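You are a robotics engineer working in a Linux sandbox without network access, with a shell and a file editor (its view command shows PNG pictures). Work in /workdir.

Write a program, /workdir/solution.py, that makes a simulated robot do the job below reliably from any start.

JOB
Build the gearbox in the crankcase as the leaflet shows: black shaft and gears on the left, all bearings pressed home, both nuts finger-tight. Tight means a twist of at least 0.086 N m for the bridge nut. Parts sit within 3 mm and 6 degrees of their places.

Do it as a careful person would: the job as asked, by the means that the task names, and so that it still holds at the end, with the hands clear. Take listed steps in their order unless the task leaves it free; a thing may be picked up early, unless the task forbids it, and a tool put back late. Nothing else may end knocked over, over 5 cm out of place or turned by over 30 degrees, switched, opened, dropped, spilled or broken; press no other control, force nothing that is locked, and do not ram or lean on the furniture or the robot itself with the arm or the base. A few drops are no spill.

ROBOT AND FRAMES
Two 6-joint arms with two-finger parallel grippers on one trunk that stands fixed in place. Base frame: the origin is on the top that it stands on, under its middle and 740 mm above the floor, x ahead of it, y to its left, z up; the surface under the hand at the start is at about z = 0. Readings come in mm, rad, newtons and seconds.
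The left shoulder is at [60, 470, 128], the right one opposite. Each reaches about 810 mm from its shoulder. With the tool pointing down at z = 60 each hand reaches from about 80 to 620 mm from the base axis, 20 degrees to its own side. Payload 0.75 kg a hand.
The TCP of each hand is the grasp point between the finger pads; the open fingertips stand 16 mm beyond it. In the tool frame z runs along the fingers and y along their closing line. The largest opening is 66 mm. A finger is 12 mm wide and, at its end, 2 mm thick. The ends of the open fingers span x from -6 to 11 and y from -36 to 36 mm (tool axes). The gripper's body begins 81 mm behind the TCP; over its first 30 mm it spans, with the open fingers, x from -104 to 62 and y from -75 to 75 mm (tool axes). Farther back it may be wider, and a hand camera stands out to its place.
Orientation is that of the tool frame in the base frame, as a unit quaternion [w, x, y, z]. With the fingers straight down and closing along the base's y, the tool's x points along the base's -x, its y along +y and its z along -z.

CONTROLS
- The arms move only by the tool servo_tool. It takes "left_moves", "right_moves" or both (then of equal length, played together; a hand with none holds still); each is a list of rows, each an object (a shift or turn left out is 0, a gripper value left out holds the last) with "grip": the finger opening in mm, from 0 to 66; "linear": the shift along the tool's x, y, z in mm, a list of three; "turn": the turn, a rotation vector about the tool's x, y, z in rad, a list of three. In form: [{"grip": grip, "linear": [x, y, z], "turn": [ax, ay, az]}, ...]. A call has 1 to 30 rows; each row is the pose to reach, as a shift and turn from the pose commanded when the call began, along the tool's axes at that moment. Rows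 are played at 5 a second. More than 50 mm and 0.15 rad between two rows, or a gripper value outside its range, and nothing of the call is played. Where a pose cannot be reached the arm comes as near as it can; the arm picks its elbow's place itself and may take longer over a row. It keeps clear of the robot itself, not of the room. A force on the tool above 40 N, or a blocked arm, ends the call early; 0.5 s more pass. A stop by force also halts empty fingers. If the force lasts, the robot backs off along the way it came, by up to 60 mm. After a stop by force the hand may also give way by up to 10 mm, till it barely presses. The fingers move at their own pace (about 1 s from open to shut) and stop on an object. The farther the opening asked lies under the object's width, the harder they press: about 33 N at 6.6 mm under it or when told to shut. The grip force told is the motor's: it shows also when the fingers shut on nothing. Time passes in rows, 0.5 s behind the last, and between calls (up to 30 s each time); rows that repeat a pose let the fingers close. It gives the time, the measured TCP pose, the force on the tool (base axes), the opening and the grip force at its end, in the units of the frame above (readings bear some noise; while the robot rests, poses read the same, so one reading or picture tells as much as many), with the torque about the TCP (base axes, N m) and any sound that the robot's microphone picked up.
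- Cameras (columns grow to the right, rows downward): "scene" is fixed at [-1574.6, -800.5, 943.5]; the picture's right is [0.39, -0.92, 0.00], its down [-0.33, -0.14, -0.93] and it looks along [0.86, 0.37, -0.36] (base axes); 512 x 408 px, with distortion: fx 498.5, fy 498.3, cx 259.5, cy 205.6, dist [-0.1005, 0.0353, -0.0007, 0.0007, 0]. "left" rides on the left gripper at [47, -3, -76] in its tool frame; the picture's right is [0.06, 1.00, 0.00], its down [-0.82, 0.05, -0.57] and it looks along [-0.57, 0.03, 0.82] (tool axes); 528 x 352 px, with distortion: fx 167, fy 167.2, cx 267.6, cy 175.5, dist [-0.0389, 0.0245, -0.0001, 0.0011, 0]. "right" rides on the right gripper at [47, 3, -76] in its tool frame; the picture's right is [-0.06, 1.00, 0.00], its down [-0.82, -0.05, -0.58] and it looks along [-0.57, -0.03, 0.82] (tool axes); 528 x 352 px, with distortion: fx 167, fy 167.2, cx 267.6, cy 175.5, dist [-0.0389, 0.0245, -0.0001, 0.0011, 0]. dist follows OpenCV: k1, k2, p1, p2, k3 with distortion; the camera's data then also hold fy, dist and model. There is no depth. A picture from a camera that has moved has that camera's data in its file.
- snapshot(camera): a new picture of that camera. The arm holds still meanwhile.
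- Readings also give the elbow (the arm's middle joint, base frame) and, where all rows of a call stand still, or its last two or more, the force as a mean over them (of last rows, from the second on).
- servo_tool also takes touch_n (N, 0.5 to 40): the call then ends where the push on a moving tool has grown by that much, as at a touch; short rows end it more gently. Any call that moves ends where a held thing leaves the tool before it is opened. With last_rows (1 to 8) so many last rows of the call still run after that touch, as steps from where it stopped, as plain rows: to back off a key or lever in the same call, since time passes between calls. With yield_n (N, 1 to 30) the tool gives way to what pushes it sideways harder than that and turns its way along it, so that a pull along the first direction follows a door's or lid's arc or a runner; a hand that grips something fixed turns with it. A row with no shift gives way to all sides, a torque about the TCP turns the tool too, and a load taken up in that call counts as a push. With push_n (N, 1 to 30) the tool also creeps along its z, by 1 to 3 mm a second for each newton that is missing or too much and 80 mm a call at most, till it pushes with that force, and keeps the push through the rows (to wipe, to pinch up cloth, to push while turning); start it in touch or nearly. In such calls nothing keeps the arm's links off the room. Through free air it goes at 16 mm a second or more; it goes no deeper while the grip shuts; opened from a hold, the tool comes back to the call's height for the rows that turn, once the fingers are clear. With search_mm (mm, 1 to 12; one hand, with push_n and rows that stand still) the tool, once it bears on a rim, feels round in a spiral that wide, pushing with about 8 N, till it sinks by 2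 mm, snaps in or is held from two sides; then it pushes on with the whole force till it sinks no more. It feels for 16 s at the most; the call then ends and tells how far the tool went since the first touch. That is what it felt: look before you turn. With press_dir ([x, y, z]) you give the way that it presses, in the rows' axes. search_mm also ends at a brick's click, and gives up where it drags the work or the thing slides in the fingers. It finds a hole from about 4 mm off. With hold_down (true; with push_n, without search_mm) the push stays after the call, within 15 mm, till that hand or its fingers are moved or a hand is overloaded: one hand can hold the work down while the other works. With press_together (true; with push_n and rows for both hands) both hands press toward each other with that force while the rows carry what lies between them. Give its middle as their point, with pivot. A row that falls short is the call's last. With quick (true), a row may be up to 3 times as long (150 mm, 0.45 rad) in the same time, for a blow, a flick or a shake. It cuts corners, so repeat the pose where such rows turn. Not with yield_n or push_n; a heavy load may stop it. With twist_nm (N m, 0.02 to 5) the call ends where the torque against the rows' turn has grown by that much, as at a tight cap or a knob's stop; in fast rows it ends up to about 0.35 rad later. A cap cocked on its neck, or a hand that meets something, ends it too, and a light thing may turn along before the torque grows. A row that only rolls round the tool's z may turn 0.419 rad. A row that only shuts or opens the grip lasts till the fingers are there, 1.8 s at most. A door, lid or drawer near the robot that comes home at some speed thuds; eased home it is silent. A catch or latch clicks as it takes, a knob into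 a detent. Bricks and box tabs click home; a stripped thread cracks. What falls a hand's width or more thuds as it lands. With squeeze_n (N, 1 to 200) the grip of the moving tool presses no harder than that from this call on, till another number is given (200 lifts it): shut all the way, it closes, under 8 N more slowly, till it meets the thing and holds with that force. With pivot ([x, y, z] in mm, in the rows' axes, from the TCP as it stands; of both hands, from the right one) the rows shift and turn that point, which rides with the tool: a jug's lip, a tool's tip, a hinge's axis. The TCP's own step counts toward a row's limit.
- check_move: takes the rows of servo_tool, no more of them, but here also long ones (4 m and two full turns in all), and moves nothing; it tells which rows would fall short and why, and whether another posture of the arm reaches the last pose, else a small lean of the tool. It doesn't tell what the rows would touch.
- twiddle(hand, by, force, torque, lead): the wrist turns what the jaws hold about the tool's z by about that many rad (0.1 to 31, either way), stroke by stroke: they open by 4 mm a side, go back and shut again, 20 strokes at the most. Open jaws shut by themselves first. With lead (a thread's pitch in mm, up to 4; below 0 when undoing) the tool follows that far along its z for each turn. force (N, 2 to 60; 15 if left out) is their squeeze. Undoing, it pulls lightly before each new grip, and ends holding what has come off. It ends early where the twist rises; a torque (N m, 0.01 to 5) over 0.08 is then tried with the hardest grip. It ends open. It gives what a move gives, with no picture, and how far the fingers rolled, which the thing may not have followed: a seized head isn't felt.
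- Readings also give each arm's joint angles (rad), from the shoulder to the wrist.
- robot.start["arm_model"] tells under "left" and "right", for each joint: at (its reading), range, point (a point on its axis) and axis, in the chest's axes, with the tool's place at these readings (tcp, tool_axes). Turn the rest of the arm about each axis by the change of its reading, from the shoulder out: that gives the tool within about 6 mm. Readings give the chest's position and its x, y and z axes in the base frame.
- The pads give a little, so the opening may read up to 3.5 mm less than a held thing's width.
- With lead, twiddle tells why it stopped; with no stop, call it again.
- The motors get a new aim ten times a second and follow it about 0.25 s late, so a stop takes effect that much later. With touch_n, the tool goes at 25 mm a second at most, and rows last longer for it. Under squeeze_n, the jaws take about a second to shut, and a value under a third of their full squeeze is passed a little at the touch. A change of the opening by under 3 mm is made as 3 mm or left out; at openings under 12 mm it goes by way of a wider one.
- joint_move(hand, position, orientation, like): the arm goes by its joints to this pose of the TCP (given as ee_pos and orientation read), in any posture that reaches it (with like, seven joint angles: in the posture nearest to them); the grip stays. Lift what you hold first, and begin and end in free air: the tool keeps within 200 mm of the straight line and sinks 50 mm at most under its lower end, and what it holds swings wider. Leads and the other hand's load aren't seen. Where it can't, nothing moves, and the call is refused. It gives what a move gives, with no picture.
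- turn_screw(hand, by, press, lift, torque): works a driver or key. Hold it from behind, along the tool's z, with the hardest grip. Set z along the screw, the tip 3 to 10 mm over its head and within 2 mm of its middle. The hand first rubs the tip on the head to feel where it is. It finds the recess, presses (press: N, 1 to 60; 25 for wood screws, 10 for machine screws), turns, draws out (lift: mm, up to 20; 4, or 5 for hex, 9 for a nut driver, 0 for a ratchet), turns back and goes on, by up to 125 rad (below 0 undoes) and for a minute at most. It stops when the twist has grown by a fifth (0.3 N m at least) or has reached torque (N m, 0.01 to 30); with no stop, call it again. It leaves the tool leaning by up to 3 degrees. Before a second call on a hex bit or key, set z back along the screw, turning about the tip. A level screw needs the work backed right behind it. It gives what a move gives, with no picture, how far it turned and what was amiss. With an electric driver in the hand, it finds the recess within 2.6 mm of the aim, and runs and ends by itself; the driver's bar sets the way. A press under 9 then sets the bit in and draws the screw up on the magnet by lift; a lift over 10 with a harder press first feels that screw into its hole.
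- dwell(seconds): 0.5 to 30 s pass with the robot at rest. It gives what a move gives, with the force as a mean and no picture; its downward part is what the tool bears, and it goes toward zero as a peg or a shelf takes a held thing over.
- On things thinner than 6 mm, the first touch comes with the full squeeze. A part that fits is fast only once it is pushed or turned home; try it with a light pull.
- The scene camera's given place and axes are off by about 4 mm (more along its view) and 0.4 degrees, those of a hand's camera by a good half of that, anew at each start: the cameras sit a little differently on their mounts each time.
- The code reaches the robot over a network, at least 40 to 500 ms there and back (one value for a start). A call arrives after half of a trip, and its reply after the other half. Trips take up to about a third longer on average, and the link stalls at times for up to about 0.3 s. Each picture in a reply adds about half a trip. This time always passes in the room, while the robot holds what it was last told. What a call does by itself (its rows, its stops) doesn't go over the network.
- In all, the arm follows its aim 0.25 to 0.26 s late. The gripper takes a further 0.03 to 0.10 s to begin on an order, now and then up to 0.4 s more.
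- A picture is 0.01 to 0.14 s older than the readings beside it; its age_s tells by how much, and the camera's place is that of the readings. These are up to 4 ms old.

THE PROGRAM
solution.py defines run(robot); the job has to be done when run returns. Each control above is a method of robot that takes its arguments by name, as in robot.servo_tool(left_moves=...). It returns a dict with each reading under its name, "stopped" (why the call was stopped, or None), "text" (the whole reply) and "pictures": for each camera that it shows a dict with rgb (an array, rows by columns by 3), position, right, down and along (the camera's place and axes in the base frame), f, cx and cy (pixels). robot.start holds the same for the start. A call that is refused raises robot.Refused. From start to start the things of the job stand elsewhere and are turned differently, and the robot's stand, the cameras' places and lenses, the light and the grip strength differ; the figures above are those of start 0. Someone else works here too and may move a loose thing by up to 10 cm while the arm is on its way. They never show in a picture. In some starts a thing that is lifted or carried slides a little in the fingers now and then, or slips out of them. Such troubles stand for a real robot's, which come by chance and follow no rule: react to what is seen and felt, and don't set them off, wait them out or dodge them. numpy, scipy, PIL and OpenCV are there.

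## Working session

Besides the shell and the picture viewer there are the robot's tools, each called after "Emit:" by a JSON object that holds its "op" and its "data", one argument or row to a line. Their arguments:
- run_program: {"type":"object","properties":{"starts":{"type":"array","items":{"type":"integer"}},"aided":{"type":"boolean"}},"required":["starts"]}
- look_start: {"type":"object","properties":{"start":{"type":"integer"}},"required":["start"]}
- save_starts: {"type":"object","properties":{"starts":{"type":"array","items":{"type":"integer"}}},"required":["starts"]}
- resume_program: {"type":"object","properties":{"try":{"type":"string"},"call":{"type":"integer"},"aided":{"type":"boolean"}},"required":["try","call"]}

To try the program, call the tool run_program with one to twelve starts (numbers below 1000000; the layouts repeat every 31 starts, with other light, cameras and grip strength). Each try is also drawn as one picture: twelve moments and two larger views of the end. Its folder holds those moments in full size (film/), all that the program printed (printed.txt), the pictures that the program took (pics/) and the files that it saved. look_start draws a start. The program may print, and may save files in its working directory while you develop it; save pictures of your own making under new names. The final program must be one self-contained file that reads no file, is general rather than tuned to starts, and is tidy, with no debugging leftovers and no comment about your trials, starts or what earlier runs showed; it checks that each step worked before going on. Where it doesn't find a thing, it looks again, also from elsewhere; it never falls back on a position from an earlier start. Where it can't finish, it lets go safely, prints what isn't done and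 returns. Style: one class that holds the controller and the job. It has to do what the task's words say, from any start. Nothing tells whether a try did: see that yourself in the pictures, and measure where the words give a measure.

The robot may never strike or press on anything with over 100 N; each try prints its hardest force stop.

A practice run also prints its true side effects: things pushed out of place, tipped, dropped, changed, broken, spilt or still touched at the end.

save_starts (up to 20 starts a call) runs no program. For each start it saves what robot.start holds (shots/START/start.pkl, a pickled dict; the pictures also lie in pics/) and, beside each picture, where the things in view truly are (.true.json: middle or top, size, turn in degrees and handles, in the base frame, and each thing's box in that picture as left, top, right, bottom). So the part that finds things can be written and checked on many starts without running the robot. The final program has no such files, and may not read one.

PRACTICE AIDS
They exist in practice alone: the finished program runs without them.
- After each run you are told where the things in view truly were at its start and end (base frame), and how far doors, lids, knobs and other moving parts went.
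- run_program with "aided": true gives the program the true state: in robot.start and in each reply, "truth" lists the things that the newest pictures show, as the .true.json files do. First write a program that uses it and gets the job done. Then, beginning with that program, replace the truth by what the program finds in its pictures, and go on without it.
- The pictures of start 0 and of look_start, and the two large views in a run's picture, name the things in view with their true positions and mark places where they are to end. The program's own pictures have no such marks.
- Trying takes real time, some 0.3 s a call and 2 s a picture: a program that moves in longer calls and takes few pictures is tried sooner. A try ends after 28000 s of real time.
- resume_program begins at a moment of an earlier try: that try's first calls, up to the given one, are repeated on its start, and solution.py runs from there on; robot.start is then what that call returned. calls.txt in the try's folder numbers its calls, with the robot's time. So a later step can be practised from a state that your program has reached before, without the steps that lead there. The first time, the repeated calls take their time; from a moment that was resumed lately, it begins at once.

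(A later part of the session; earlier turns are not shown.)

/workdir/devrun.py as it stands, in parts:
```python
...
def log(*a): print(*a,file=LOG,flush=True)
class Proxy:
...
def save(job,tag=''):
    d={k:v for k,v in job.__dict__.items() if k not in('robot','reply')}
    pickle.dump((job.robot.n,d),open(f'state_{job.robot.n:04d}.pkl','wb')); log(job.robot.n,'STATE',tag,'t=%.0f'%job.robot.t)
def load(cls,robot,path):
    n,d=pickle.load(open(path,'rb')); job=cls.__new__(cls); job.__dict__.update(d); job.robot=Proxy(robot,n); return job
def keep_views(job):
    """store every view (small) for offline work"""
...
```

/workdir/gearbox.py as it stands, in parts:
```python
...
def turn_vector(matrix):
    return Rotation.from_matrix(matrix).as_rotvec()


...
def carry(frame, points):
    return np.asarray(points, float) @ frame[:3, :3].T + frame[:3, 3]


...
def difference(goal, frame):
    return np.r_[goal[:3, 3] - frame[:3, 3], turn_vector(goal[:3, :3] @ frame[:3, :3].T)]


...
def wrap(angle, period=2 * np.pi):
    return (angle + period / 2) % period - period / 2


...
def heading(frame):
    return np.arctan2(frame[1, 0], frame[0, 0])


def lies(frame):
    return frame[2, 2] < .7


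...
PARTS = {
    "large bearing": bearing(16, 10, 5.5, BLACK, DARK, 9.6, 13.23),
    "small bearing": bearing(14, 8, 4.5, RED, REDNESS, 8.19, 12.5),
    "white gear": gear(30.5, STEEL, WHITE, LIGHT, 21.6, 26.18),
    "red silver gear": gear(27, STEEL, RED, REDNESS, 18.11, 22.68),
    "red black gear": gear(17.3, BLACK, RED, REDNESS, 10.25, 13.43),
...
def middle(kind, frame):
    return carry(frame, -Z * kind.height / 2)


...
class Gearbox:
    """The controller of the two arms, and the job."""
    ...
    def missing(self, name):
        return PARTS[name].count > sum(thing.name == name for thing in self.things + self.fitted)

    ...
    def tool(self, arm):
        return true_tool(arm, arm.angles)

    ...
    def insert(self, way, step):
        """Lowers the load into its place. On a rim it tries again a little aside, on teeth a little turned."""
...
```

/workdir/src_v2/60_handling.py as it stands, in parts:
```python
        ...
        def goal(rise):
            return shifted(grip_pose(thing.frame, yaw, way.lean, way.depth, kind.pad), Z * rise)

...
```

```bash
cd /workdir; cat src/55_planning.py src/60_handling.py src/65_fitting.py src/70_job.py
```

```text
    # Choosing the arm and its grip.

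    def best_grip(self, way, kind, frame, rise, solids, floor=None):
        """The cost and the yaw of the best way to hold a part in this place and up to rise over it."""
        arm, hand, best = way.arm, hand_balls(opening(kind)), (np.inf, None)
        for yaw in np.arange(0, 2 * np.pi - .01, np.pi if kind.length or lies(frame) else np.pi / 12):
            goal, lift = grip_pose(kind, frame, yaw, way, floor)
            if (carry(goal, BODY[:, :3])[:, 2] - BODY[:, 3]).min() < 8:
                continue
            gap = clearance(np.vstack([carry_balls(shifted(goal, Z * up), hand) for up in np.arange(0, rise, 15)]), solids)
            cost = 20 / (gap + .5) + way.upright * np.arccos(min(1, -goal[2, 2])) ** 2 + .1 * lift ** 2 if gap > 0 else np.inf
            if cost < best[0]:
                low, high = (joint_angles(arm, shifted(goal, Z * up)) for up in (0, rise - lift))
                if low is not None and high is not None:
                    best = min(best, (cost + strain(arm, high), yaw), key=lambda entry: entry[0])
        return best

    def fittings(self, step, leans):
        """The ways to put a part in its place, cheapest first."""
        solids, found = self.solids(hollow=True), []
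        for arm in self.arms:
            for lean in leans:
                way = Record(arm=arm, lean=lean, depth=step.depth, upright=step.upright)
                cost, way.yaw = self.best_grip(way, PARTS[step.name], step.frame, step.rise, solids, step.floor)
                way.cost, way.upright = 2 * cost, 0
                if way.yaw is not None:
                    found.append(way)
        if not found:
            raise Failure(f"the place of the {step.name} is out of reach")
        return sorted(found, key=lambda way: way.cost)

    def best_pick(self, thing, frame, ways):
        """Of the ways to set a thing down, the one that is best with picking it up in that place: cost, yaw, way."""
        solids, best = self.solids(thing), (np.inf, None, None)
        for way in ways:
            if way.cost < best[0]:
                cost, yaw = self.best_grip(way, PARTS[thing.name], frame, HOVER, solids)
                best = min(best, (cost + way.cost, yaw, way), key=lambda entry: entry[0])
        return best

    def free_spots(self, thing, arms):
        """Poses on the bench with room for a thing, those that suit both arms first. Shafts are laid on their side."""
        kind, solids, found = PARTS[thing.name], self.solids(thing), []
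        balls, tilt = balls_of(kind), side_tilt(kind) if kind.height > 3 * kind.radius else 0
        for point in grid((270, 0, 0), 420, 30).reshape(-1, 3):
            reaches = [np.linalg.norm((point - arm.shoulder)[:2]) for arm in arms]
            if 100 < point[0] < 450 and abs(point[1]) < 430 and 230 < min(reaches) and max(reaches) < 600:
                x, y, _ = arms[1].shoulder - point
                for yaw in np.arctan2(y, x) + np.array([0, .5, -.5] if kind.length or tilt else [0]):
                    frame = resting(kind, point, yaw, tilt)
                    gap = clearance(carry_balls(frame, balls), solids)
                    if gap > 12:
                        found.append((max(max(reaches), 380) + 2500 / min(gap, 60), frame))
        return [frame for _, frame in sorted(found, key=lambda entry: entry[0])]

    def best_spot(self, thing, lift, ways):
        """Where to set down a thing that is held that way, to be fitted in one of these: cost, yaw, spot."""
        solids, best, tried = self.solids(thing), (np.inf, None, None), 0
        for spot in self.free_spots(thing, (lift.arm, ways[0].arm))[:60]:
            cost, yaw = self.best_grip(lift, PARTS[thing.name], spot, HOVER, solids)
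            if cost < best[0] - ways[0].cost:
                best = min(best, (cost + self.best_pick(thing, spot, ways)[0], yaw, spot), key=lambda entry: entry[0])
            tried += best[0] < np.inf
            if tried > 10:
                break
        return best

    def relay(self, thing, ways):
        """Brings a thing to a free spot from which it can be fitted in one of these ways."""
        kind, solids, picks = PARTS[thing.name], self.solids(thing), []
        for arm in self.arms:
            for lean in RELAY_LEANS + SIDE_LEANS:
                lift = Record(arm=arm, lean=lean, depth=kind.depth, upright=3)
                picks.append((*self.best_grip(lift, kind, thing.frame, HOVER, solids), lift))
        for cost, yaw, lift in sorted(picks, key=lambda pick: pick[0]):
            if cost < np.inf:
                _, down, spot = self.best_spot(thing, lift, ways)
                if spot is not None:
                    self.take(thing, lift, yaw)
                    self.put_down(lift.arm, spot, down)
                    return
        raise Failure(f"the {thing.name} cannot be reached")

    def fetch(self, step):
        """Takes the step's part into the hand that is to fit it; gives the way to fit it."""
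        if not self.search(step.name) and not self.loose(step.name):
            raise Failure(f"the {step.name} was not found")
        ways = self.fittings(step, step.leans)
        picks = [(*self.best_pick(thing, thing.frame, ways), thing) for thing in self.loose(step.name)]
        cost, yaw, way, thing = min(picks, key=lambda pick: pick[0])
        if cost > ways[0].cost + step.relay:
            self.relay(thing, ways)
            cost, yaw, way = self.best_pick(thing, thing.frame, ways)
        if way is None:
            raise Failure(f"the {step.name} lies awkwardly")
        self.take(thing, way, yaw)
        return way

    # Picking up and carrying.

    def tool(self, arm):
        return true_tool(arm, arm.angles)

    def withdraw(self, arm, rise):
        self.steer(arm, shifted(self.tool(arm), Z * rise), stride=12)

    def take(self, thing, way, yaw):
        """Picks up a thing that is about where the list has it."""
        arm, kind = way.arm, PARTS[thing.name]
        depth = kind.radius if lies(thing.frame) else way.depth
        hover = shifted(grip_pose(kind, thing.frame, yaw, way)[0], Z * max(HOVER, depth + 15))
        if not self.travel(arm, hover, grip=opening(kind)):
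            raise Failure(f"the way to the {thing.name} is blocked")
        frame, _ = self.confirm(self.look(arm), thing.name, thing.frame)
        if frame is None:
            self.forget(thing)
            raise Failure(f"the {thing.name} is not where it was")
        thing.frame, goal = frame, grip_pose(kind, frame, yaw, way)[0]
        if abs(self.lower(arm, goal, depth + 8, *np.linspace(depth + 2, 0, 2 + int(depth / 15)))[2]) > .8:
            self.lower(arm, goal, 0)
        self.play(arm, [], grip=0, rest=3, squeeze_n=200)
        if abs(arm.width + 1.5 - kind.width) > 3:
            self.play(arm, [], grip=opening(kind), rest=2)
            self.withdraw(arm, depth + 15)
            self.forget(thing)
            raise Failure(f"the {thing.name} was missed")
        arm.load, arm.way, arm.held = thing, way, invert(self.tool(arm)) @ frame
        arm.held[1, 3] = 0
        self.withdraw(arm, HOVER)

    def carrying(self, arm, frame, yaw):
        """The tool's pose, about at this yaw to the frame, that holds its load in the frame's place."""
        axis = DOWN @ arm.held[:3, 2]
        tool = pose(axes=turn(Z * yaw) @ turn(unit(np.cross(axis, Z) + 1e-9) * np.arccos(min(1, axis[2]))) @ DOWN)
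        if PARTS[arm.load.name].length:
            tool = pose(axes=turn(-Z * wrap(heading(tool @ arm.held), np.pi))) @ tool
        return frame @ shifted(tool, -(tool @ arm.held)[:3, 3])

    def measure_load(self, arm, view):
        """Notes how the load sits in the fingers; tells whether it was seen."""
        tool = view.camera @ invert(true_mount(arm))
        kind = PARTS[arm.load.name]
        frame, _ = measure(view, kind, [tool @ arm.held], IN_HAND, tool[:3, :3])
        if frame is None:
            slid = [tool @ pose((0, 0, TIP + slide), turn(Y * pivot)) @ pose(-Z * TIP) @ arm.held
                    for slide in (0, 4, 8) for pivot in (0, .25, -.25)]
            frame, _ = measure(view, kind, slid, IN_HAND, tool[:3, :3])
        if frame is not None:
            arm.held = invert(tool) @ frame
        return frame is not None

    def bring(self, arm, frame, rise, yaw):
        """Carries the load to that height over the frame's place, looks at it, and gives the tool's goal."""
        if not self.travel(arm, self.carrying(arm, shifted(frame, Z * rise), yaw)):
            raise Failure(f"the way of the {arm.load.name} is blocked")
        self.measure_load(arm, self.sight_site(arm))
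        return self.carrying(arm, frame, yaw)

    def unload(self, arm):
        thing = arm.load
        thing.frame, arm.load, arm.tip = self.tool(arm) @ arm.held, None, TIP * Z
        return thing

    def let_go(self, arm, spare):
        """Opens the fingers by that much more than their load's width; gives the thing."""
        thing = self.unload(arm)
        self.play(arm, [], grip=min(OPEN, PARTS[thing.name].width + spare), rest=2)
        return thing

    def put_down(self, arm, frame, yaw):
        """Sets the load down on the bench."""
        goal = self.bring(arm, frame, HOVER, yaw)
        arm.fix = pose()
        self.sink(arm, goal, (6, max(-.5, 1 - tip_height(goal, arm.width))))
        thing = self.let_go(arm, 12)
        thing.frame = shifted(frame, (thing.frame - frame)[:3, 3] * (1, 1, 0))
        self.withdraw(arm, HOVER)

    def sight_site(self, arm):
        """Looks at the bolt holes from where the hand is, and notes the move that puts the arm's model right."""
        view = self.look(arm)
        rays, believed = track_bolt_holes(view, self.case, 4), view.camera
        if len(rays) >= 2:
            view.camera, _ = refine_camera(view, np.array(list(rays.values())), bolt_holes(self.case)[list(rays)],
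                                           [1] * 3 + [.003] * 3)
        arm.fix = believed @ invert(view.camera)
        return view

    def sink(self, arm, goal, heights):
        """Comes down through these heights over the goal till something is in the way; gives the height reached."""
        for height in heights:
            for _ in range(3):
                lag = self.lower(arm, arm.fix @ goal, height)[2]
                if lag < LAG or arm.force[2] > BEARING:
                    break
            if lag > LAG:
                break
        return height + lag

    def push(self, arm, goal, force):
        """Presses straight down at the goal, slowly harder till something snaps, and lifts off."""
        goal = arm.fix @ goal
        self.lower(arm, goal, 6, 1.5)
        angles = self.reach(arm, goal)
        tool, axes, points = chain(arm, angles)
        load = -twists(axes, points, carry(tool, arm.tip))[2] / STIFFNESS
        start = arm.command + angles - arm.angles
        for level in np.arange(0, force - 1, 5):
            stopped = self.play(arm, [start + load * (level + more) for more in (2.5, 5)], rest=2)
            if stopped or self.snapped:
                break
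        self.shift(arm, shifted(goal, 10 * Z), via=[] if stopped else [start], stride=10)

    # Fitting the parts.

    def insert(self, way, step):
        """Lowers the load into its place. On a rim it tries again a little aside, on teeth a little turned."""
        arm, kind = way.arm, PARTS[step.name]
        for probe in PROBES:
            goal = shifted(self.bring(arm, step.frame, step.rise, way.yaw), np.r_[probe, 0])
            arm.tip = carry(arm.held, -Z * kind.height)
            release = max(step.release, (step.floor or 0) + .4 - tip_height(goal, kind.width))
            heights = np.r_[np.arange(step.entry + 12, step.rise - 10, 15)[::-1], step.entry + np.array([7, 2.5, -.5, -3, -6])]
            heights = np.r_[heights, [height for height in (42, 33, 24, 15, 11.5, 9, 5) if height < heights[-1] - 2]]
            heights = np.r_[heights[heights > release + 1.5], release]
            height = self.sink(arm, goal, heights)
            for twist in TWISTS:
                if not release + step.slack < height < step.mesh:
                    break
                self.withdraw(arm, 3)
                turned = step.frame @ pose(axes=turn(Z * twist)) @ invert(step.frame) @ goal
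                height = self.sink(arm, turned, heights[heights < height + 2])
            if height < release + step.slack and self.sits_level(arm):
                return
            self.withdraw(arm, step.entry + 10 - height)
        raise Failure(f"the {step.name} does not go in")

    def sits_level(self, arm):
        """Whether the load is still level; one that has met something off its middle swivels between the fingers."""
        kind = PARTS[arm.load.name]
        if not (kind.ring or kind.length) or not self.measure_load(arm, self.sight_site(arm)):
            return True
        return np.arccos(min(1, (self.tool(arm) @ arm.held)[2, 2])) < (.035 if kind.length else .14)

    def inspect(self, arm, step, rises=(0,)):
        """The pose of the step's part, if it shows on its axis at one of these heights over its place."""
        return measure(self.sight_site(arm), PARTS[step.name], [shifted(step.frame, Z * up) for up in rises], ON_AXIS)[0]

    def press_home(self, step):
        """Presses a bearing with both fingertips till it snaps in; a tilted one first with one on its high side."""
        kind, way = PARTS[step.name], self.fittings(step, [0])[0]
        arm, yaw, touch = way.arm, way.yaw, Record(depth=0, lean=0)
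        for force in (35, 50, 60, 60):
            self.travel(arm, grip_pose(kind, shifted(step.frame, Z * (step.rise - 10)), yaw, touch)[0], grip=kind.width - 10)
            frame = self.inspect(arm, step, (1, 4, 7))
            if frame is None:
                raise Failure(f"the {step.name} is not in its seat")
            top = np.clip(frame[2, 3] - step.frame[2, 3], 0, 8)
            x, y, _ = frame[:3, 2] @ step.frame[:3, :3]
            if np.hypot(x, y) > .08:
                yaw += wrap(np.arctan2(y, x) + np.pi / 2 - yaw, np.pi)
            goal = grip_pose(kind, shifted(step.frame, Z * top), yaw, touch)[0]
            self.travel(arm, shifted(goal, Z * 15))
            self.push(arm, goal, force)
            if self.snapped:
                return arm
        raise Failure(f"the {step.name} does not snap home")

    def tighten(self, arm, step):
        """Runs a nut down its stud till it stops twice running at the torque."""
        kind, stops = PARTS[step.name], 0
        for _ in range(9):
            stopped = self.call("twiddle", hand=arm.side, by=2 if stops else 18, lead=PITCH, torque=TORQUE)
            arm.command = arm.angles.copy()
            frame = self.inspect(arm, step, (0, 3, 6))
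            if frame is None:
                continue
            top = np.clip(frame[2, 3] - step.frame[2, 3], 0, 8)
            stops = stops + 1 if stopped and "twist" in stopped and top < 2 else 0
            if stops == 2:
                return
            yaw = wrap(heading(invert(step.frame) @ self.tool(arm) @ pose(axes=DOWN)))
            grip = grip_pose(kind, shifted(step.frame, Z * top), yaw, Record(depth=kind.depth, lean=0))[0]
            if np.linalg.norm((arm.fix @ grip - self.tool(arm))[:3, 3]) > 2:
                self.steer(arm, arm.fix @ grip)
        raise Failure("the nut does not tighten")

    def fit(self, step):
        """Does one step of the leaflet, and checks it."""
        way = self.fetch(step)
        arm, kind, self.snapped = way.arm, PARTS[step.name], False
        self.insert(way, step)
        thing = self.unload(arm) if step.name == "nut" else self.let_go(arm, 4 if step.floor else 7)
        self.forget(thing)
        if step.name == "nut":
            self.tighten(arm, step)
        self.withdraw(arm, max(step.depth + 15, step.rise - kind.height))
        if step.floor and not self.snapped:
            arm = self.press_home(step)
        frame = self.inspect(arm, step)
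        if frame is None or abs(frame[2, 3] - step.frame[2, 3]) > 3:
            raise Failure(f"the {step.name} is not in its place")
        thing.frame = step.frame
        self.fitted.append(thing)

    # The job.

    def recover(self, step):
        """After a step that failed: sets down what a hand still holds."""
        for arm in self.arms:
            if arm.load:
                _, yaw, spot = self.best_spot(arm.load, arm.way, self.fittings(step, step.leans))
                if spot is None:
                    raise Failure(f"there is no room to set the {arm.load.name} down")
                self.put_down(arm, spot, yaw)

    def clear_fallen(self, step):
        """Lays a shaft that lies on its side where it is easy to take, since it may hide or pin another part."""
        for thing in self.loose(step.name):
            if lies(thing.frame):
                place = thing.frame[:3, 3] * (1, 1, 0)
                self.relay(thing, self.fittings(step, step.leans))
                view = self.look_at(place)
                if view:
                    self.list_rings(view, list(filter(self.missing, RINGED)))

    def attempt(self, action, step):
        """Tries an action again and again; tells whether it worked."""
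        for _ in range(ATTEMPTS):
            try:
                self.recover(step)
                action(step)
                return True
            except Failure as failure:
                print(f"Trying again: {failure}.")
        return False

    def build(self):
        """Gives the steps that could not be done."""
        steps = leaflet_steps()
        self.explore()
        for step in steps:
            step.frame = self.case @ step.place
        for step in steps:
            if "shaft" in step.name:
                self.search(step.name)
                self.attempt(self.clear_fallen, step)
        for index, step in enumerate(steps):
            if not self.attempt(self.fit, step):
                return steps[index:]
        return []

    def run(self):
        try:
            left = [step.name for step in self.build()]
        except (Failure, self.robot.Refused) as failure:
            left = [f"all that follows ({failure})"]
        for arm in self.arms:
            self.park(arm)
        print("Not fitted: " + ", ".join(left) + "." if left else "The gearbox is built.")


def run(robot):
    Gearbox(robot).run()
```

```bash
cd /workdir; cat devrun.py off.py ed.py vw.py ex.py build.py; cat solution.py | head -40; cat mont.py
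```

```text
"""dev wrapper: logs every call, pickles state for resume."""
import numpy as np, pickle, time, os, json, traceback
np.set_printoptions(linewidth=200,suppress=True,precision=2)
LOG=open('log.txt','w')
def log(*a): print(*a,file=LOG,flush=True)
class Proxy:
    def __init__(s,robot,n=0): s._r=robot; s.start=robot.start; s.Refused=robot.Refused; s.n=n; s.texts=open('texts.txt','w'); s.t=0; s.truth=robot.start.get('truth')
    def __getattr__(s,name):
        f=getattr(s._r,name)
        def g(**kw):
            s.n+=1
            try: r=f(**kw)
            except s.Refused as e:
                log(s.n,'REFUSED',name,e); raise
            s.t=r.get('t',s.t)
            if r.get('truth'): s.truth=r['truth']
            print('###',s.n,name,{k:(len(v) if k.endswith('moves') else v) for k,v in kw.items()},'\n',r['text'],file=s.texts,flush=True)
            if r.get('stopped'): log(s.n,'STOPPED',name,r['stopped'])
            return r
        return g
def save(job,tag=''):
    d={k:v for k,v in job.__dict__.items() if k not in('robot','reply')}
    pickle.dump((job.robot.n,d),open(f'state_{job.robot.n:04d}.pkl','wb')); log(job.robot.n,'STATE',tag,'t=%.0f'%job.robot.t)
def load(cls,robot,path):
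    n,d=pickle.load(open(path,'rb')); job=cls.__new__(cls); job.__dict__.update(d); job.robot=Proxy(robot,n); return job
def keep_views(job):
    """store every view (small) for offline work"""
    os.makedirs('views',exist_ok=True); cls=type(job); look=cls.look
    def look2(s,arm):
        v=look(s,arm)
        pickle.dump(dict(n=s.robot.n,side=arm.side,angles=v.angles,camera=v.camera,lens=v.lens,rgb=v.rgb.astype(np.uint8),width=arm.width,arm=arm,others=[a.angles for a in s.arms],case=s.case,truth=s.robot.truth),open(f'views/{s.robot.n:04d}.pkl','wb'))
        return v
    cls.look=look2
"""offline replay of survey views -> list of things"""
import sys,time
from vw import *
def replay(run,hi=9999,state=None):
    vs=views(run,0,hi); n,d=pickle.load(open(state or sorted(glob.glob(f'/workdir/runs/{run}/state_*.pkl'))[0],'rb'))
    job=Gearbox.__new__(Gearbox); job.arms=d['arms']; job.case=d['case']; job.things=[]; job.fitted=[]; job.walls=[]; job.last_seen={}
    job.far_bench=np.zeros(FAR_BENCH.shape[:2]); arms={a.side:a for a in job.arms}; vs=[v for v in vs if v.n<=n]
    for a in job.arms: a.load=None
    for v in vs: v.arm=arms[v.side]; v.camera=true_camera(v.arm,v.angles)[0]
    return job,vs
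def fdesc(name,f): return '%-14s %s tilt %3.0f yaw %4.0f'%(name,middle(PARTS[name],f).round(0),np.degrees(np.arccos(min(1,f[2,2]))),np.degrees(np.arctan2(f[1,2],f[0,2]) if lies(f) else heading(f)))
def stock(job,vs):
    for v in vs: job.list_rings(v,RINGED); job.sight_bench(v)
    bench=grid((350,0,0),760,MAP_STEP); [job.list_shapes(vs,n,bench[np.abs(bench[:,0,0]-350)<330]) for n in SHAPED]
if __name__=='__main__':
    job,vs=replay(sys.argv[1]); t0=time.time(); stock(job,vs); print('time',time.time()-t0,len(vs))
    for n,s,sh,f in DEBUG: print(fdesc(n,f),'score %.2f share %.2f'%(s,sh))
    print('missing',[k for k in PARTS if job.missing(k)],'extra',[k for k in PARTS if len(job.loose(k))>PARTS[k].count])
def sub(p,a,b,n=1):
    s=open(p).read(); assert a in s,(p,a); open(p,'w').write(s.replace(a,b) if n==0 else s.replace(a,b,n))
def cut(p,a,b,new):
    s=open(p).read(); i=s.index(a); j=len(s) if b is None else s.index(b,i); open(p,'w').write(s[:i]+new+s[j:])
H,G,P,S,V,M,R,U,L,D,F,J=['/workdir/src/'+f for f in '10_head.py 20_geometry.py 22_parts.py 25_solids.py 30_vision.py 40_motion.py 45_routes.py 50_survey.py 55_planning.py 60_handling.py 65_fitting.py 70_job.py'.split()]
import pickle,glob,numpy as np,cv2
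from gearbox import *
from mont import mont
np.set_printoptions(linewidth=200,suppress=True,precision=2)
def getv(f):
    d=pickle.load(open(f,'rb')); v=Record(**d); v.img=v.rgb; v.rgb=v.rgb.astype(np.float32); v.colours=against_bench(v.rgb); v.clear=clear_of_fingers(v); return v
def views(run,lo=0,hi=9999): return [getv(f) for f in sorted(glob.glob(f'/workdir/runs/{run}/views/*.pkl')) if lo<=int(f[-8:-4])<=hi]
def show(vs,cols=3,scale=1,crop=None,out='/workdir/v/a.png'): mont([v.img for v in vs],out,cols=cols,scale=scale,rot=True,crop=crop,labels=[str(v.n) for v in vs])
if __name__=='__main__':
    import sys
    a=sys.argv; vs=views(a[1],int(a[2]),int(a[3])); mode=a[4] if len(a)>4 else ''
    if mode=='z': show(vs,cols=4,scale=1.9,crop=(165,60,365,250))
    elif mode=='s': show(vs,cols=4,scale=.72)
    else: show(vs)
    print([v.n for v in vs])
def fixed(v,spread=(1,1,1,.003,.003,.003)):
    rays=track_bolt_holes(v,v.case,4)
    if len(rays)>=2: v.camera,miss=refine_camera(v,np.array(list(rays.values())),bolt_holes(v.case)[list(rays)],list(spread))
    return len(rays)
def overlay(v,pts,S=4,half=45,gamma=.7,centre=None,others=()):
    px=project(v,pts); c=np.rint((px.min(0)+px.max(0))/2 if centre is None else centre).astype(int)
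    M=np.float32([[S,0,(half-c[0])*S],[0,S,(half-c[1])*S]])
    im=cv2.warpAffine((255*(v.rgb/255)**gamma).astype(np.uint8),M,(2*half*S,2*half*S),flags=cv2.INTER_CUBIC)
    for P,col in [(pts,(255,0,255))]+list(others):
        for p in (project(v,P)-c+half)*S: cv2.circle(im,tuple(int(x) for x in np.rint(p)),1,col,-1)
    im=np.ascontiguousarray(im[::-1,::-1]); cv2.putText(im,str(v.n),(3,14),0,.5,(255,0,255)); return im
def sheet(ims,cols=4,out='/workdir/v/a.png'):
    ims=list(ims); ims+=[np.zeros_like(ims[0])]*(-len(ims)%cols)
    cv2.imwrite(out,np.vstack([np.hstack(ims[i:i+cols]) for i in range(0,len(ims),cols)])[...,::-1])
"""experiment helpers"""
from devrun import *
from gearbox import *
np.set_printoptions(precision=1)
TN={'large bearing':'large bearing','small bearing':'small bearing','spacer':'brass spacer','white gear':'white ringed silver gear','sprocket':'front sprocket','nut':'bridge nut','bridge':'bearing bridge','main shaft':'main shaft','output shaft':'output shaft'}
for c in('red','yellow','blue'):
    for b in('silver','black'): TN[f'{c} {b} gear']=f'{c} ringed {b} gear'
def T(a): return true_tool(a,a.angles)
def truth(job,name):
    return [(t['centre'],t.get('tilt'),t['foot_top_z'],t.get('yaw')) for t in (job.robot.truth or []) if name in t['name']]
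def last(job): return ' | '.join(l for l in job.reply['text'].split('\n') if not l.startswith(('t:','left_','right_','chest','head',' t:')) and 'joints allow' not in l)
def tomine(job,xy0=(276.2,-150.1)):
    return lambda x,y,z:carry(job.case,(x-xy0[0],y-xy0[1],z))
def named(job,name): return [t for t in job.things if t.name==name and not getattr(t,'done',0)]
class Dev(Gearbox):
    def locate(s,view,thing):
        k=PARTS[thing.name]; r=measure(view,k,thing.frame,[3,3,.1,.002,.002,.1],16 if thing.frame[2,3]>90 else -1)
        if r is None: return False
        log(s.robot.n,'located',thing.name,r[:3,3]-thing.frame[:3,3]); thing.frame=pose(np.r_[r[:2,3],thing.frame[2,3]],turn(Z*heading(r)))
        return True
    def find(s,name): return [t for t in s.things if t.name==name][0]
    def measure_load(s,a,v):
        k=PARTS[a.load.name]; tool=v.camera@invert(true_mount(a))
        r=measure(v,k,tool@a.held,[2,2,2,.05,.05,.03])
        if r is None: log(s.robot.n,'held: NOT SEEN'); return
        h=invert(tool)@r
        log(s.robot.n,'held',a.held[:3,3],h[:3,3],np.degrees(turn_vector(a.held[:3,:3].T@h[:3,:3]))); a.held=h
    def take(s,thing,way,yaw):
        log(s.robot.n,'TAKE',way.arm.side,thing.name,thing.frame[:3,3],'yaw %.2f lean %.2f'%(wrap(yaw),way.lean)); Gearbox.take(s,thing,way,yaw)
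    def done(s,thing,frame):
        s.things=[t for t in s.things if t is not thing]; thing.frame=frame; s.fitted.append(thing)
    def lower(s,arm,goal,*hs,**o):
        for h in hs:
            e=Gearbox.lower(s,arm,goal,h,**o)
            if s.verbose: log(s.robot.n,'  lower %.1f'%h,e,arm.force,last(s))
        return e
    verbose=True
def old14(robot):
    job=load(Dev,robot,'/workdir/runs/008_start14/state_0084.pkl'); job.things=job.parts; job.leaflet=487; job.fitted=[]
    for p in job.things: p.frame=pose(p.top)
    for a in job.arms: a.load=None; a.parked=True; a.tip=TIP*Z; a.steps=0
    m=tomine(job); y=heading(job.case)
    job.things+=[Record(name='main shaft',frame=pose(m(458,136,83.5))),Record(name='output shaft',frame=pose(m(406,35,104))),Record(name='board',frame=pose(m(406,70,16),turn(Z*(np.radians(90)+y)))),
      Record(name='bridge',frame=pose(m(157,-640,10),turn(Z*(np.radians(161)+y)))),Record(name='sprocket',frame=pose(m(407,-417,12))),Record(name='nut',frame=pose(m(385,-333,10)))]
    return job
def state(robot,path):
    job=load(Dev,robot,'/workdir/runs/'+path); keep_views(job)
    for a in job.arms:
        for k,v in dict(ways=np.zeros(6),steps=0,fix=pose()).items():
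            if not hasattr(a,k): setattr(a,k,v)
    return job
import glob
open('/workdir/gearbox.py','w').write(''.join(open(f).read() for f in sorted(glob.glob('/workdir/src/*.py'))))
import sys; sys.path.insert(0,'/workdir')
from ex import *
def run(robot):
    job=state(robot,'040_start14/state_0597.pkl'); L,R=job.arms; m=tomine(job); job.verbose=False; a=R
    th=a.load; a.load=a.held=None; job.done(th,job.case@pose((0,-STUD_Y,120))); a.tip=TIP*Z; job.withdraw(a,25)
    name='sprocket'; k=PARTS[name]; top=125
    site=Record(frame=job.case@pose((-.2,-SEAT_Y,top)),rise=128.5+k.height+12-top,leans=(0,.15,.3),depth=k.depth,upright=20)
    way=job.fetch(name,site); a=way.arm; th=a.load; log('width',a.width)
    entry=128.5+k.height-top; job.verbose=True
    job.travel(a,job.carrying(a,shifted(site.frame,Z*site.rise),way.yaw)); job.measure_load(a,job.sight_site(a)); log(truth(job,'sprocket'),truth(job,'output'))
    save(job)
    goal=job.carrying(a,site.frame,way.yaw); a.tip=carry(a.held,-Z*k.height)
    h=job.sink(a,goal,entry+np.array([7,2.5,-.5,-3,-6,-9,-12,-15])); job.sight_site(a); log('reached',h,'entry',entry,truth(job,'sprocket'),truth(job,'output'))
    for i in range(10):
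        if h<3: break
        job.withdraw(a,2.5); axis=pose(site.frame[:3,3]); goal=axis@pose(axes=turn(Z*.105))@invert(axis)@goal
        h=job.sink(a,goal,[x for x in h-np.array([0,3,6,9,12,15]) if x>2]+[.5]); job.sight_site(a); log('reached',h,truth(job,TN[name]),truth(job,'output'))
    job.let_go(a); job.withdraw(a,25); job.sight_site(a); log(truth(job,'sprocket'),truth(job,'output'))
    save(job)
import sys
from PIL import Image, ImageDraw
def mont(files,out,cols=3,scale=1.0,rot=False,crop=None,labels=None):
    ims=[Image.open(f).convert('RGB') if isinstance(f,str) else Image.fromarray(f) for f in files]
    if crop: ims=[i.crop(crop) for i in ims]
    if rot: ims=[i.rotate(180) for i in ims]
    ims=[i.resize((int(i.width*scale),int(i.height*scale)),Image.LANCZOS) for i in ims]
    w=max(i.width for i in ims);h=max(i.height for i in ims)
    W=Image.new('RGB',(w*min(cols,len(ims)),h*((len(ims)+cols-1)//cols)))
    d=ImageDraw.Draw(W)
    for k,i in enumerate(ims):
        W.paste(i,((k%cols)*w,(k//cols)*h))
        t=labels[k] if labels else (files[k].split('/')[-1][:-4] if isinstance(files[k],str) else str(k))
        d.text(((k%cols)*w+2,(k//cols)*h+2),t,fill=(255,0,255))
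    W.save(out)
```

```bash
cd /workdir; cat > dev.py <<'EOF'
"""dev wrapper for whole runs: logs, keeps views, saves a state before each attempt; can resume."""
import sys,glob,traceback
from devrun import *
from gearbox import *
import gearbox
np.set_printoptions(precision=1)
TN={'large bearing':'large bearing','small bearing':'small bearing','spacer':'brass spacer','white gear':'white ringed silver gear','sprocket':'front sprocket','nut':'bridge nut','bridge':'bearing bridge','main shaft':'main shaft','output shaft':'output shaft','board':'board'}
for c in('red','yellow','blue'):
    for b in('silver','black'): TN[f'{c} {b} gear']=f'{c} ringed {b} gear'
def truth(job,name): return [(t['centre'],t.get('tilt'),t.get('yaw')) for t in (job.robot.truth or []) if TN[name] in t['name']]
def fdesc(name,f): return '%s %s tilt %.0f yaw %.0f'%(name,middle(PARTS[name],f).round(1),np.degrees(np.arccos(min(1,f[2,2]))),np.degrees(np.arctan2(f[1,2],f[0,2]) if lies(f) else heading(f)))
class Dev(Gearbox):
    verbose=False; resumed=False
    def L(s,*a): log(s.robot.n,'t=%.0f'%s.robot.t,*a)
    def explore(s):
        if s.resumed: return
        t=time.process_time(); Gearbox.explore(s); s.L('EXPLORED cpu %.0f'%(time.process_time()-t),'case',s.case[:3,3],'missing',[k for k in PARTS if s.missing(k)])
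        for t in s.things: log('    ',fdesc(t.name,t.frame))
    def attempt(s,action,step):
        key=(action.__name__,step.name,round(step.place[1,3]))
        s.__dict__.setdefault('done_keys',[])
        if key in s.done_keys: return True
        def logged(step):
            t=time.process_time(); s.L('BEGIN',*key)
            try: action(step)
            except Failure as f: s.L('FAILURE',f,truth(s,step.name)); raise
            s.L('OK',*key,'cpu %.0f'%(time.process_time()-t),truth(s,step.name) if key[0]=='fit' else '')
        save(s,str(key)); ok=Gearbox.attempt(s,logged,step)
        if ok: s.done_keys.append(key)
        return ok
    def take(s,thing,way,yaw):
        s.L('take',way.arm.side,fdesc(thing.name,thing.frame),'grip yaw %.2f lean %.2f'%(wrap(yaw),way.lean)); Gearbox.take(s,thing,way,yaw); s.L('  width %.1f'%way.arm.width)
    def put_down(s,arm,frame,yaw):
        s.L('put_down',arm.side,fdesc(arm.load.name,frame)); Gearbox.put_down(s,arm,frame,yaw)
    def measure_load(s,a,v):
        old=a.held; ok=Gearbox.measure_load(s,a,v); h=a.held
        s.L('  held',*((h[:3,3]-old[:3,3],np.degrees(turn_vector(h[:3,:3]@old[:3,:3].T))) if ok else ('NOT SEEN',)),'fix',difference(a.fix@s.tool(a),s.tool(a))[:3]); return ok
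    def sink(s,arm,goal,heights):
        h=Gearbox.sink(s,arm,goal,heights); s.L('  sink to %.1f of %.1f'%(h,heights[-1]),arm.force,carry(s.tool(arm),arm.tip)[:2]-carry(arm.fix@goal,arm.tip)[:2]); return h
    def push(s,arm,goal,force):
        Gearbox.push(s,arm,goal,force); s.L('  push',arm.side,force,'snapped',s.snapped)
    def inspect(s,arm,step,*a,**k):
        f=Gearbox.inspect(s,arm,step,*a,**k); s.L('  inspect',None if f is None else ((f-step.frame)[:3,3],'tilt %.0f'%np.degrees(np.arccos(min(1,f[2,2])))));return f
    def look_at(s,point,*a,**k):
        v=Gearbox.look_at(s,point,*a,**k); s.L('  look_at',point,v and v.arm.side); return v
    def travel(s,arm,goal,*a,**k):
        ok=Gearbox.travel(s,arm,goal,*a,**k)
        if not ok and 'room' not in k: s.L('  travel FAILED',arm.side,goal[:3,3],arm.force)
        return ok
def go(robot,state=None,cls=Dev,**attrs):
    if state: job=load(cls,robot,'/workdir/runs/'+state); job.resumed=True
    else: job=cls(Proxy(robot))
    job.__dict__.update(attrs); keep_views(job)
    try: job.run()
    except Exception: log(traceback.format_exc()); print(traceback.format_exc()[-600:])
    job.L('END'); save(job,'end'); return job
EOF
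cat > solution.py <<'EOF'
import sys; sys.path.insert(0,'/workdir')
from dev import *
def run(robot): go(robot)
EOF
python3 build.py; python3 -c "import gearbox"
```

```text
(no output)
```

Emit:
{"op": "run_program", "data": {
  "starts": [14,2,3,5],
  "aided": true
}}

```text
start 14: the program ran to its end; ended at 2474 s after 1011 calls; force stops 0; side effects: none; picture: runs/043_start14/film.png
truly, at the start (base frame, mm): main shaft middle [458.0, 136.0, 42.0], turned -152.0 degrees; output shaft middle [406.0, 35.0, 56.0], turned -90.0 degrees; white ringed silver gear middle [91.0, -311.0, 6.0], turned -103.0 degrees; red ringed black gear middle [244.0, 16.0, 6.0], turned -74.0 degrees; red ringed silver gear middle [297.0, -295.0, 6.0], turned 49.0 degrees; yellow ringed black gear middle [156.0, 198.0, 6.0], turned 27.0 degrees; yellow ringed silver gear middle [89.0, -182.0, 6.0], turned -163.0 degrees; blue ringed black gear middle [163.0, -2.0, 6.0], turned -61.0 degrees; blue ringed silver gear middle [190.0, -354.0, 6.0], turned 34.0 degrees; brass spacer middle [445.0, -29.0, 4.0], turned -43.0 degrees; bearing bridge middle [157.0, -640.0, 5.0], turned 161.0 degrees; front sprocket middle [407.0, -417.0, 6.0], turned -122.0 degrees; large bearing middle [333.0, -19.0, 5.0], turned -83.0 degrees; large bearing middle [283.0, 83.0, 5.0], turned 22.0 degrees; small bearing middle [313.0, 141.0, 4.0], turned -81.0 degrees; bridge nut middle [385.0, -333.0, 5.0], turned 109.0 degrees
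truly, at the end (base frame, mm): main shaft middle [276.0, -129.0, 74.0], turned 167.0 degrees; output shaft middle [276.0, -170.0, 80.0], turned -179.0 degrees; white ringed silver gear middle [276.0, -170.0, 49.0], turned -13.0 degrees; red ringed black gear middle [244.0, 16.0, 6.0], turned -74.0 degrees; red ringed silver gear middle [297.0, -295.0, 6.0], turned 49.0 degrees; yellow ringed silver gear middle [89.0, -182.0, 6.0], turned -163.0 degrees; blue ringed silver gear middle [190.0, -354.0, 6.0], turned 34.0 degrees; brass spacer middle [445.0, -29.0, 4.0], turned -43.0 degrees; bearing bridge middle [157.0, -640.0, 5.0], turned 161.0 degrees; front sprocket middle [407.0, -417.0, 6.0], turned -122.0 degrees; large bearing middle [276.0, -129.0, 36.0], turned -22.0 degrees; bridge nut middle [385.0, -333.0, 5.0], turned 109.0 degrees; small bearing middle [436.0, 196.0, 4.0], turned 170.0 degrees; bridge nut middle [326.0, -561.0, 5.0], turned 166.0 degrees; leaflet middle [609.0, -185.0, 133.0], turned -89.0 degrees; shaft board middle [405.0, 68.0, 8.0], turned -91.0 degrees
Trying again: the white gear is not where it was.
Trying again: the white gear is not in its place.
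Trying again: the white gear was not found.
Trying again: the white gear was not found.
Trying again: the white gear was not found.
Trying again: the white gear was not found.
Trying again: the white gear was not found.
Trying again: the white gear was not found.
Not fitted: white gear, red silver gear, red black gear, yellow silver gear, yellow black gear, blue silver gear, blue black gear, spacer, spacer, bridge, small bearing, small bearing, nut, nut, sprocket.

start 2: the program ran to its end; ended at 372 s after 181 calls; force stops 0; side effects: none; picture: runs/043_start2/film.png
truly, at the start (base frame, mm): main shaft middle [565.0, 411.0, 42.0], turned -143.0 degrees; output shaft middle [412.0, 331.0, 56.0], turned -88.0 degrees; white ringed silver gear middle [234.0, -130.0, 6.0], turned -73.0 degrees; red ringed black gear middle [171.0, 328.0, 6.0], turned 68.0 degrees; red ringed silver gear middle [335.0, -2.0, 6.0], turned -151.0 degrees; yellow ringed black gear middle [112.0, 337.0, 6.0], turned 1.0 degrees; yellow ringed silver gear middle [128.0, -18.0, 6.0], turned 145.0 degrees; blue ringed black gear middle [178.0, 167.0, 6.0], turned -73.0 degrees; blue ringed silver gear middle [255.0, -239.0, 6.0], turned -49.0 degrees; brass spacer middle [412.0, 465.0, 4.0], turned 101.0 degrees; brass spacer middle [361.0, 470.0, 4.0], turned 2.0 degrees; bearing bridge middle [441.0, -205.0, 5.0], turned 39.0 degrees; front sprocket middle [144.0, -260.0, 6.0], turned 107.0 degrees; large bearing middle [253.0, 312.0, 5.0], turned 114.0 degrees; large bearing middle [332.0, 329.0, 5.0], turned -164.0 degrees; small bearing middle [317.0, 417.0, 4.0], turned -158.0 degrees
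truly, at the end (base frame, mm): main shaft middle [565.0, 411.0, 42.0], turned -143.0 degrees; output shaft middle [276.0, 129.0, 80.0], turned -119.0 degrees; white ringed silver gear middle [234.0, -130.0, 6.0], turned -73.0 degrees; red ringed black gear middle [171.0, 328.0, 6.0], turned 68.0 degrees; red ringed silver gear middle [335.0, -2.0, 6.0], turned -151.0 degrees; yellow ringed black gear middle [112.0, 337.0, 6.0], turned 1.0 degrees; yellow ringed silver gear middle [128.0, -18.0, 6.0], turned 145.0 degrees; blue ringed black gear middle [178.0, 167.0, 6.0], turned -73.0 degrees; blue ringed silver gear middle [255.0, -239.0, 6.0], turned -49.0 degrees; bearing bridge middle [441.0, -205.0, 5.0], turned 39.0 degrees; front sprocket middle [144.0, -260.0, 6.0], turned 107.0 degrees; large bearing middle [276.0, 171.0, 35.0], turned 142.0 degrees; large bearing middle [276.0, 129.0, 35.0], turned 151.0 degrees; bridge nut middle [328.0, -180.0, 5.0], turned 19.0 degrees; bridge nut middle [337.0, -345.0, 5.0], turned 28.0 degrees; shaft board middle [410.0, 365.0, 8.0], turned -89.0 degrees
Trying again: the main shaft cannot be reached.
Trying again: the main shaft cannot be reached.
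Trying again: the main shaft cannot be reached.
Trying again: the main shaft cannot be reached.
Trying again: the main shaft cannot be reached.
Trying again: the main shaft cannot be reached.
Trying again: the main shaft cannot be reached.
Trying again: the main shaft cannot be reached.
Trying again: the main shaft cannot be reached.
Trying again: the main shaft cannot be reached.
Trying again: the main shaft cannot be reached.
Trying again: the main shaft cannot be reached.
Trying again: the main shaft cannot be reached.
Trying again: the main shaft cannot be reached.
Trying again: the main shaft cannot be reached.
Trying again: the main shaft cannot be reached.
Not fitted: main shaft, white gear, red silver gear, red black gear, yellow silver gear, yellow black gear, blue silver gear, blue black gear, spacer, spacer, bridge, small bearing, small bearing, nut, nut, sprocket.

start 3: the program ran to its end; ended at 161 s after 74 calls; force stops 0; side effects: none; picture: runs/043_start3/film.png
truly, at the start (base frame, mm): main shaft middle [464.0, 393.0, 42.0], turned -98.0 degrees; output shaft middle [403.0, 274.0, 56.0], turned -94.0 degrees; white ringed silver gear middle [224.0, -123.0, 6.0], turned -91.0 degrees; red ringed black gear middle [196.0, 369.0, 6.0], turned 77.0 degrees; red ringed silver gear middle [282.0, -13.0, 6.0], turned -23.0 degrees; yellow ringed black gear middle [267.0, 516.0, 6.0], turned -18.0 degrees; yellow ringed silver gear middle [107.0, 12.0, 6.0], turned -33.0 degrees; blue ringed black gear middle [223.0, 300.0, 6.0], turned -108.0 degrees; blue ringed silver gear middle [209.0, -231.0, 6.0], turned -103.0 degrees; brass spacer middle [182.0, 427.0, 4.0], turned 9.0 degrees; brass spacer middle [472.0, 437.0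, 4.0], turned 19.0 degrees; bearing bridge middle [425.0, -109.0, 5.0], turned -93.0 degrees; front sprocket middle [335.0, -106.0, 6.0], turned 88.0 degrees; large bearing middle [298.0, 299.0, 5.0], turned 152.0 degrees; large bearing middle [322.0, 425.0, 5.0], turned 115.0 degrees; small bearing middle [380.0, 419.0, 4.0], turned -9.0 degrees
truly, at the end (base frame, mm): main shaft middle [464.0, 393.0, 42.0], turned -98.0 degrees; output shaft middle [403.0, 274.0, 56.0], turned -94.0 degrees; white ringed silver gear middle [224.0, -123.0, 6.0], turned -91.0 degrees; red ringed black gear middle [196.0, 369.0, 6.0], turned 77.0 degrees; red ringed silver gear middle [282.0, -13.0, 6.0], turned -23.0 degrees; yellow ringed black gear middle [267.0, 516.0, 6.0], turned -18.0 degrees; yellow ringed silver gear middle [107.0, 12.0, 6.0], turned -33.0 degrees; blue ringed black gear middle [223.0, 300.0, 6.0], turned -108.0 degrees; blue ringed silver gear middle [209.0, -231.0, 6.0], turned -103.0 degrees; brass spacer middle [182.0, 427.0, 4.0], turned 9.0 degrees; bearing bridge middle [425.0, -109.0, 5.0], turned -93.0 degrees; front sprocket middle [335.0, -106.0, 6.0], turned 88.0 degrees; large bearing middle [298.0, 299.0, 5.0], turned 152.0 degrees; large bearing middle [322.0, 425.0, 5.0], turned 115.0 degrees; bridge nut middle [292.0, -174.0, 5.0], turned 29.0 degrees; bridge nut middle [413.0, -260.0, 5.0], turned -122.0 degrees
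Not fitted: all that follows (the crankcase was not found).

start 5: the program ran to its end; ended at 1824 s after 1023 calls; force stops 0; side effects: gb spacer is still touched; picture: runs/043_start5/film.png
truly, at the start (base frame, mm): main shaft middle [384.0, 158.0, 42.0], turned 69.0 degrees; output shaft middle [456.0, 80.0, 56.0], turned -87.0 degrees; white ringed silver gear middle [205.0, -308.0, 6.0], turned 95.0 degrees; red ringed black gear middle [138.0, 224.0, 6.0], turned 93.0 degrees; red ringed silver gear middle [396.0, -57.0, 6.0], turned -143.0 degrees; yellow ringed black gear middle [207.0, 370.0, 6.0], turned 73.0 degrees; yellow ringed silver gear middle [176.0, -193.0, 6.0], turned 164.0 degrees; blue ringed silver gear middle [41.0, -175.0, 6.0], turned -56.0 degrees; brass spacer middle [243.0, 497.0, 4.0], turned 29.0 degrees; brass spacer middle [399.0, 212.0, 4.0], turned 97.0 degrees; bearing bridge middle [441.0, -299.0, 5.0], turned 91.0 degrees; front sprocket middle [323.0, -447.0, 6.0], turned -155.0 degrees; large bearing middle [209.0, 146.0, 5.0], turned -86.0 degrees; large bearing middle [271.0, 192.0, 5.0], turned -66.0 degrees; small bearing middle [397.0, 285.0, 4.0], turned -125.0 degrees; bridge nut middle [315.0, -253.0, 5.0], turned 15.0 degrees
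truly, at the end (base frame, mm): main shaft middle [276.0, 21.0, 73.0], turned 64.0 degrees; white ringed silver gear middle [276.0, -22.0, 50.0], turned 138.0 degrees; red ringed silver gear middle [276.0, -22.0, 62.0], turned 169.0 degrees; yellow ringed silver gear middle [276.0, -23.0, 74.0], turned 146.0 degrees; blue ringed black gear middle [276.0, 21.0, 85.0], turned -127.0 degrees; blue ringed silver gear middle [276.0, -24.0, 86.0], turned -67.0 degrees; brass spacer middle [328.0, -431.0, 248.0], turned -40.0 degrees; bearing bridge middle [441.0, -299.0, 5.0], turned 91.0 degrees; front sprocket middle [323.0, -447.0, 6.0], turned -155.0 degrees; small bearing middle [397.0, 285.0, 4.0], turned -125.0 degrees; bridge nut middle [315.0, -253.0, 5.0], turned 15.0 degrees; bridge nut middle [285.0, -318.0, 5.0], turned -40.0 degrees; box of nitrile gloves middle [656.0, -530.0, 33.0], turned -95.0 degrees; shaft board middle [454.0, 116.0, 8.0], turned -88.0 degrees
Trying again: the spacer is not in its place.
Trying again: the way of the spacer is blocked.
Trying again: the way of the spacer is blocked.
Trying again: the way of the spacer is blocked.
Trying again: the way of the spacer is blocked.
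Trying again: the spacer is not where it was.
Trying again: the right arm is at the end of its reach.
Trying again: the way of the spacer is blocked.
Not fitted: spacer, spacer, bridge, small bearing, small bearing, nut, nut, sprocket.
```

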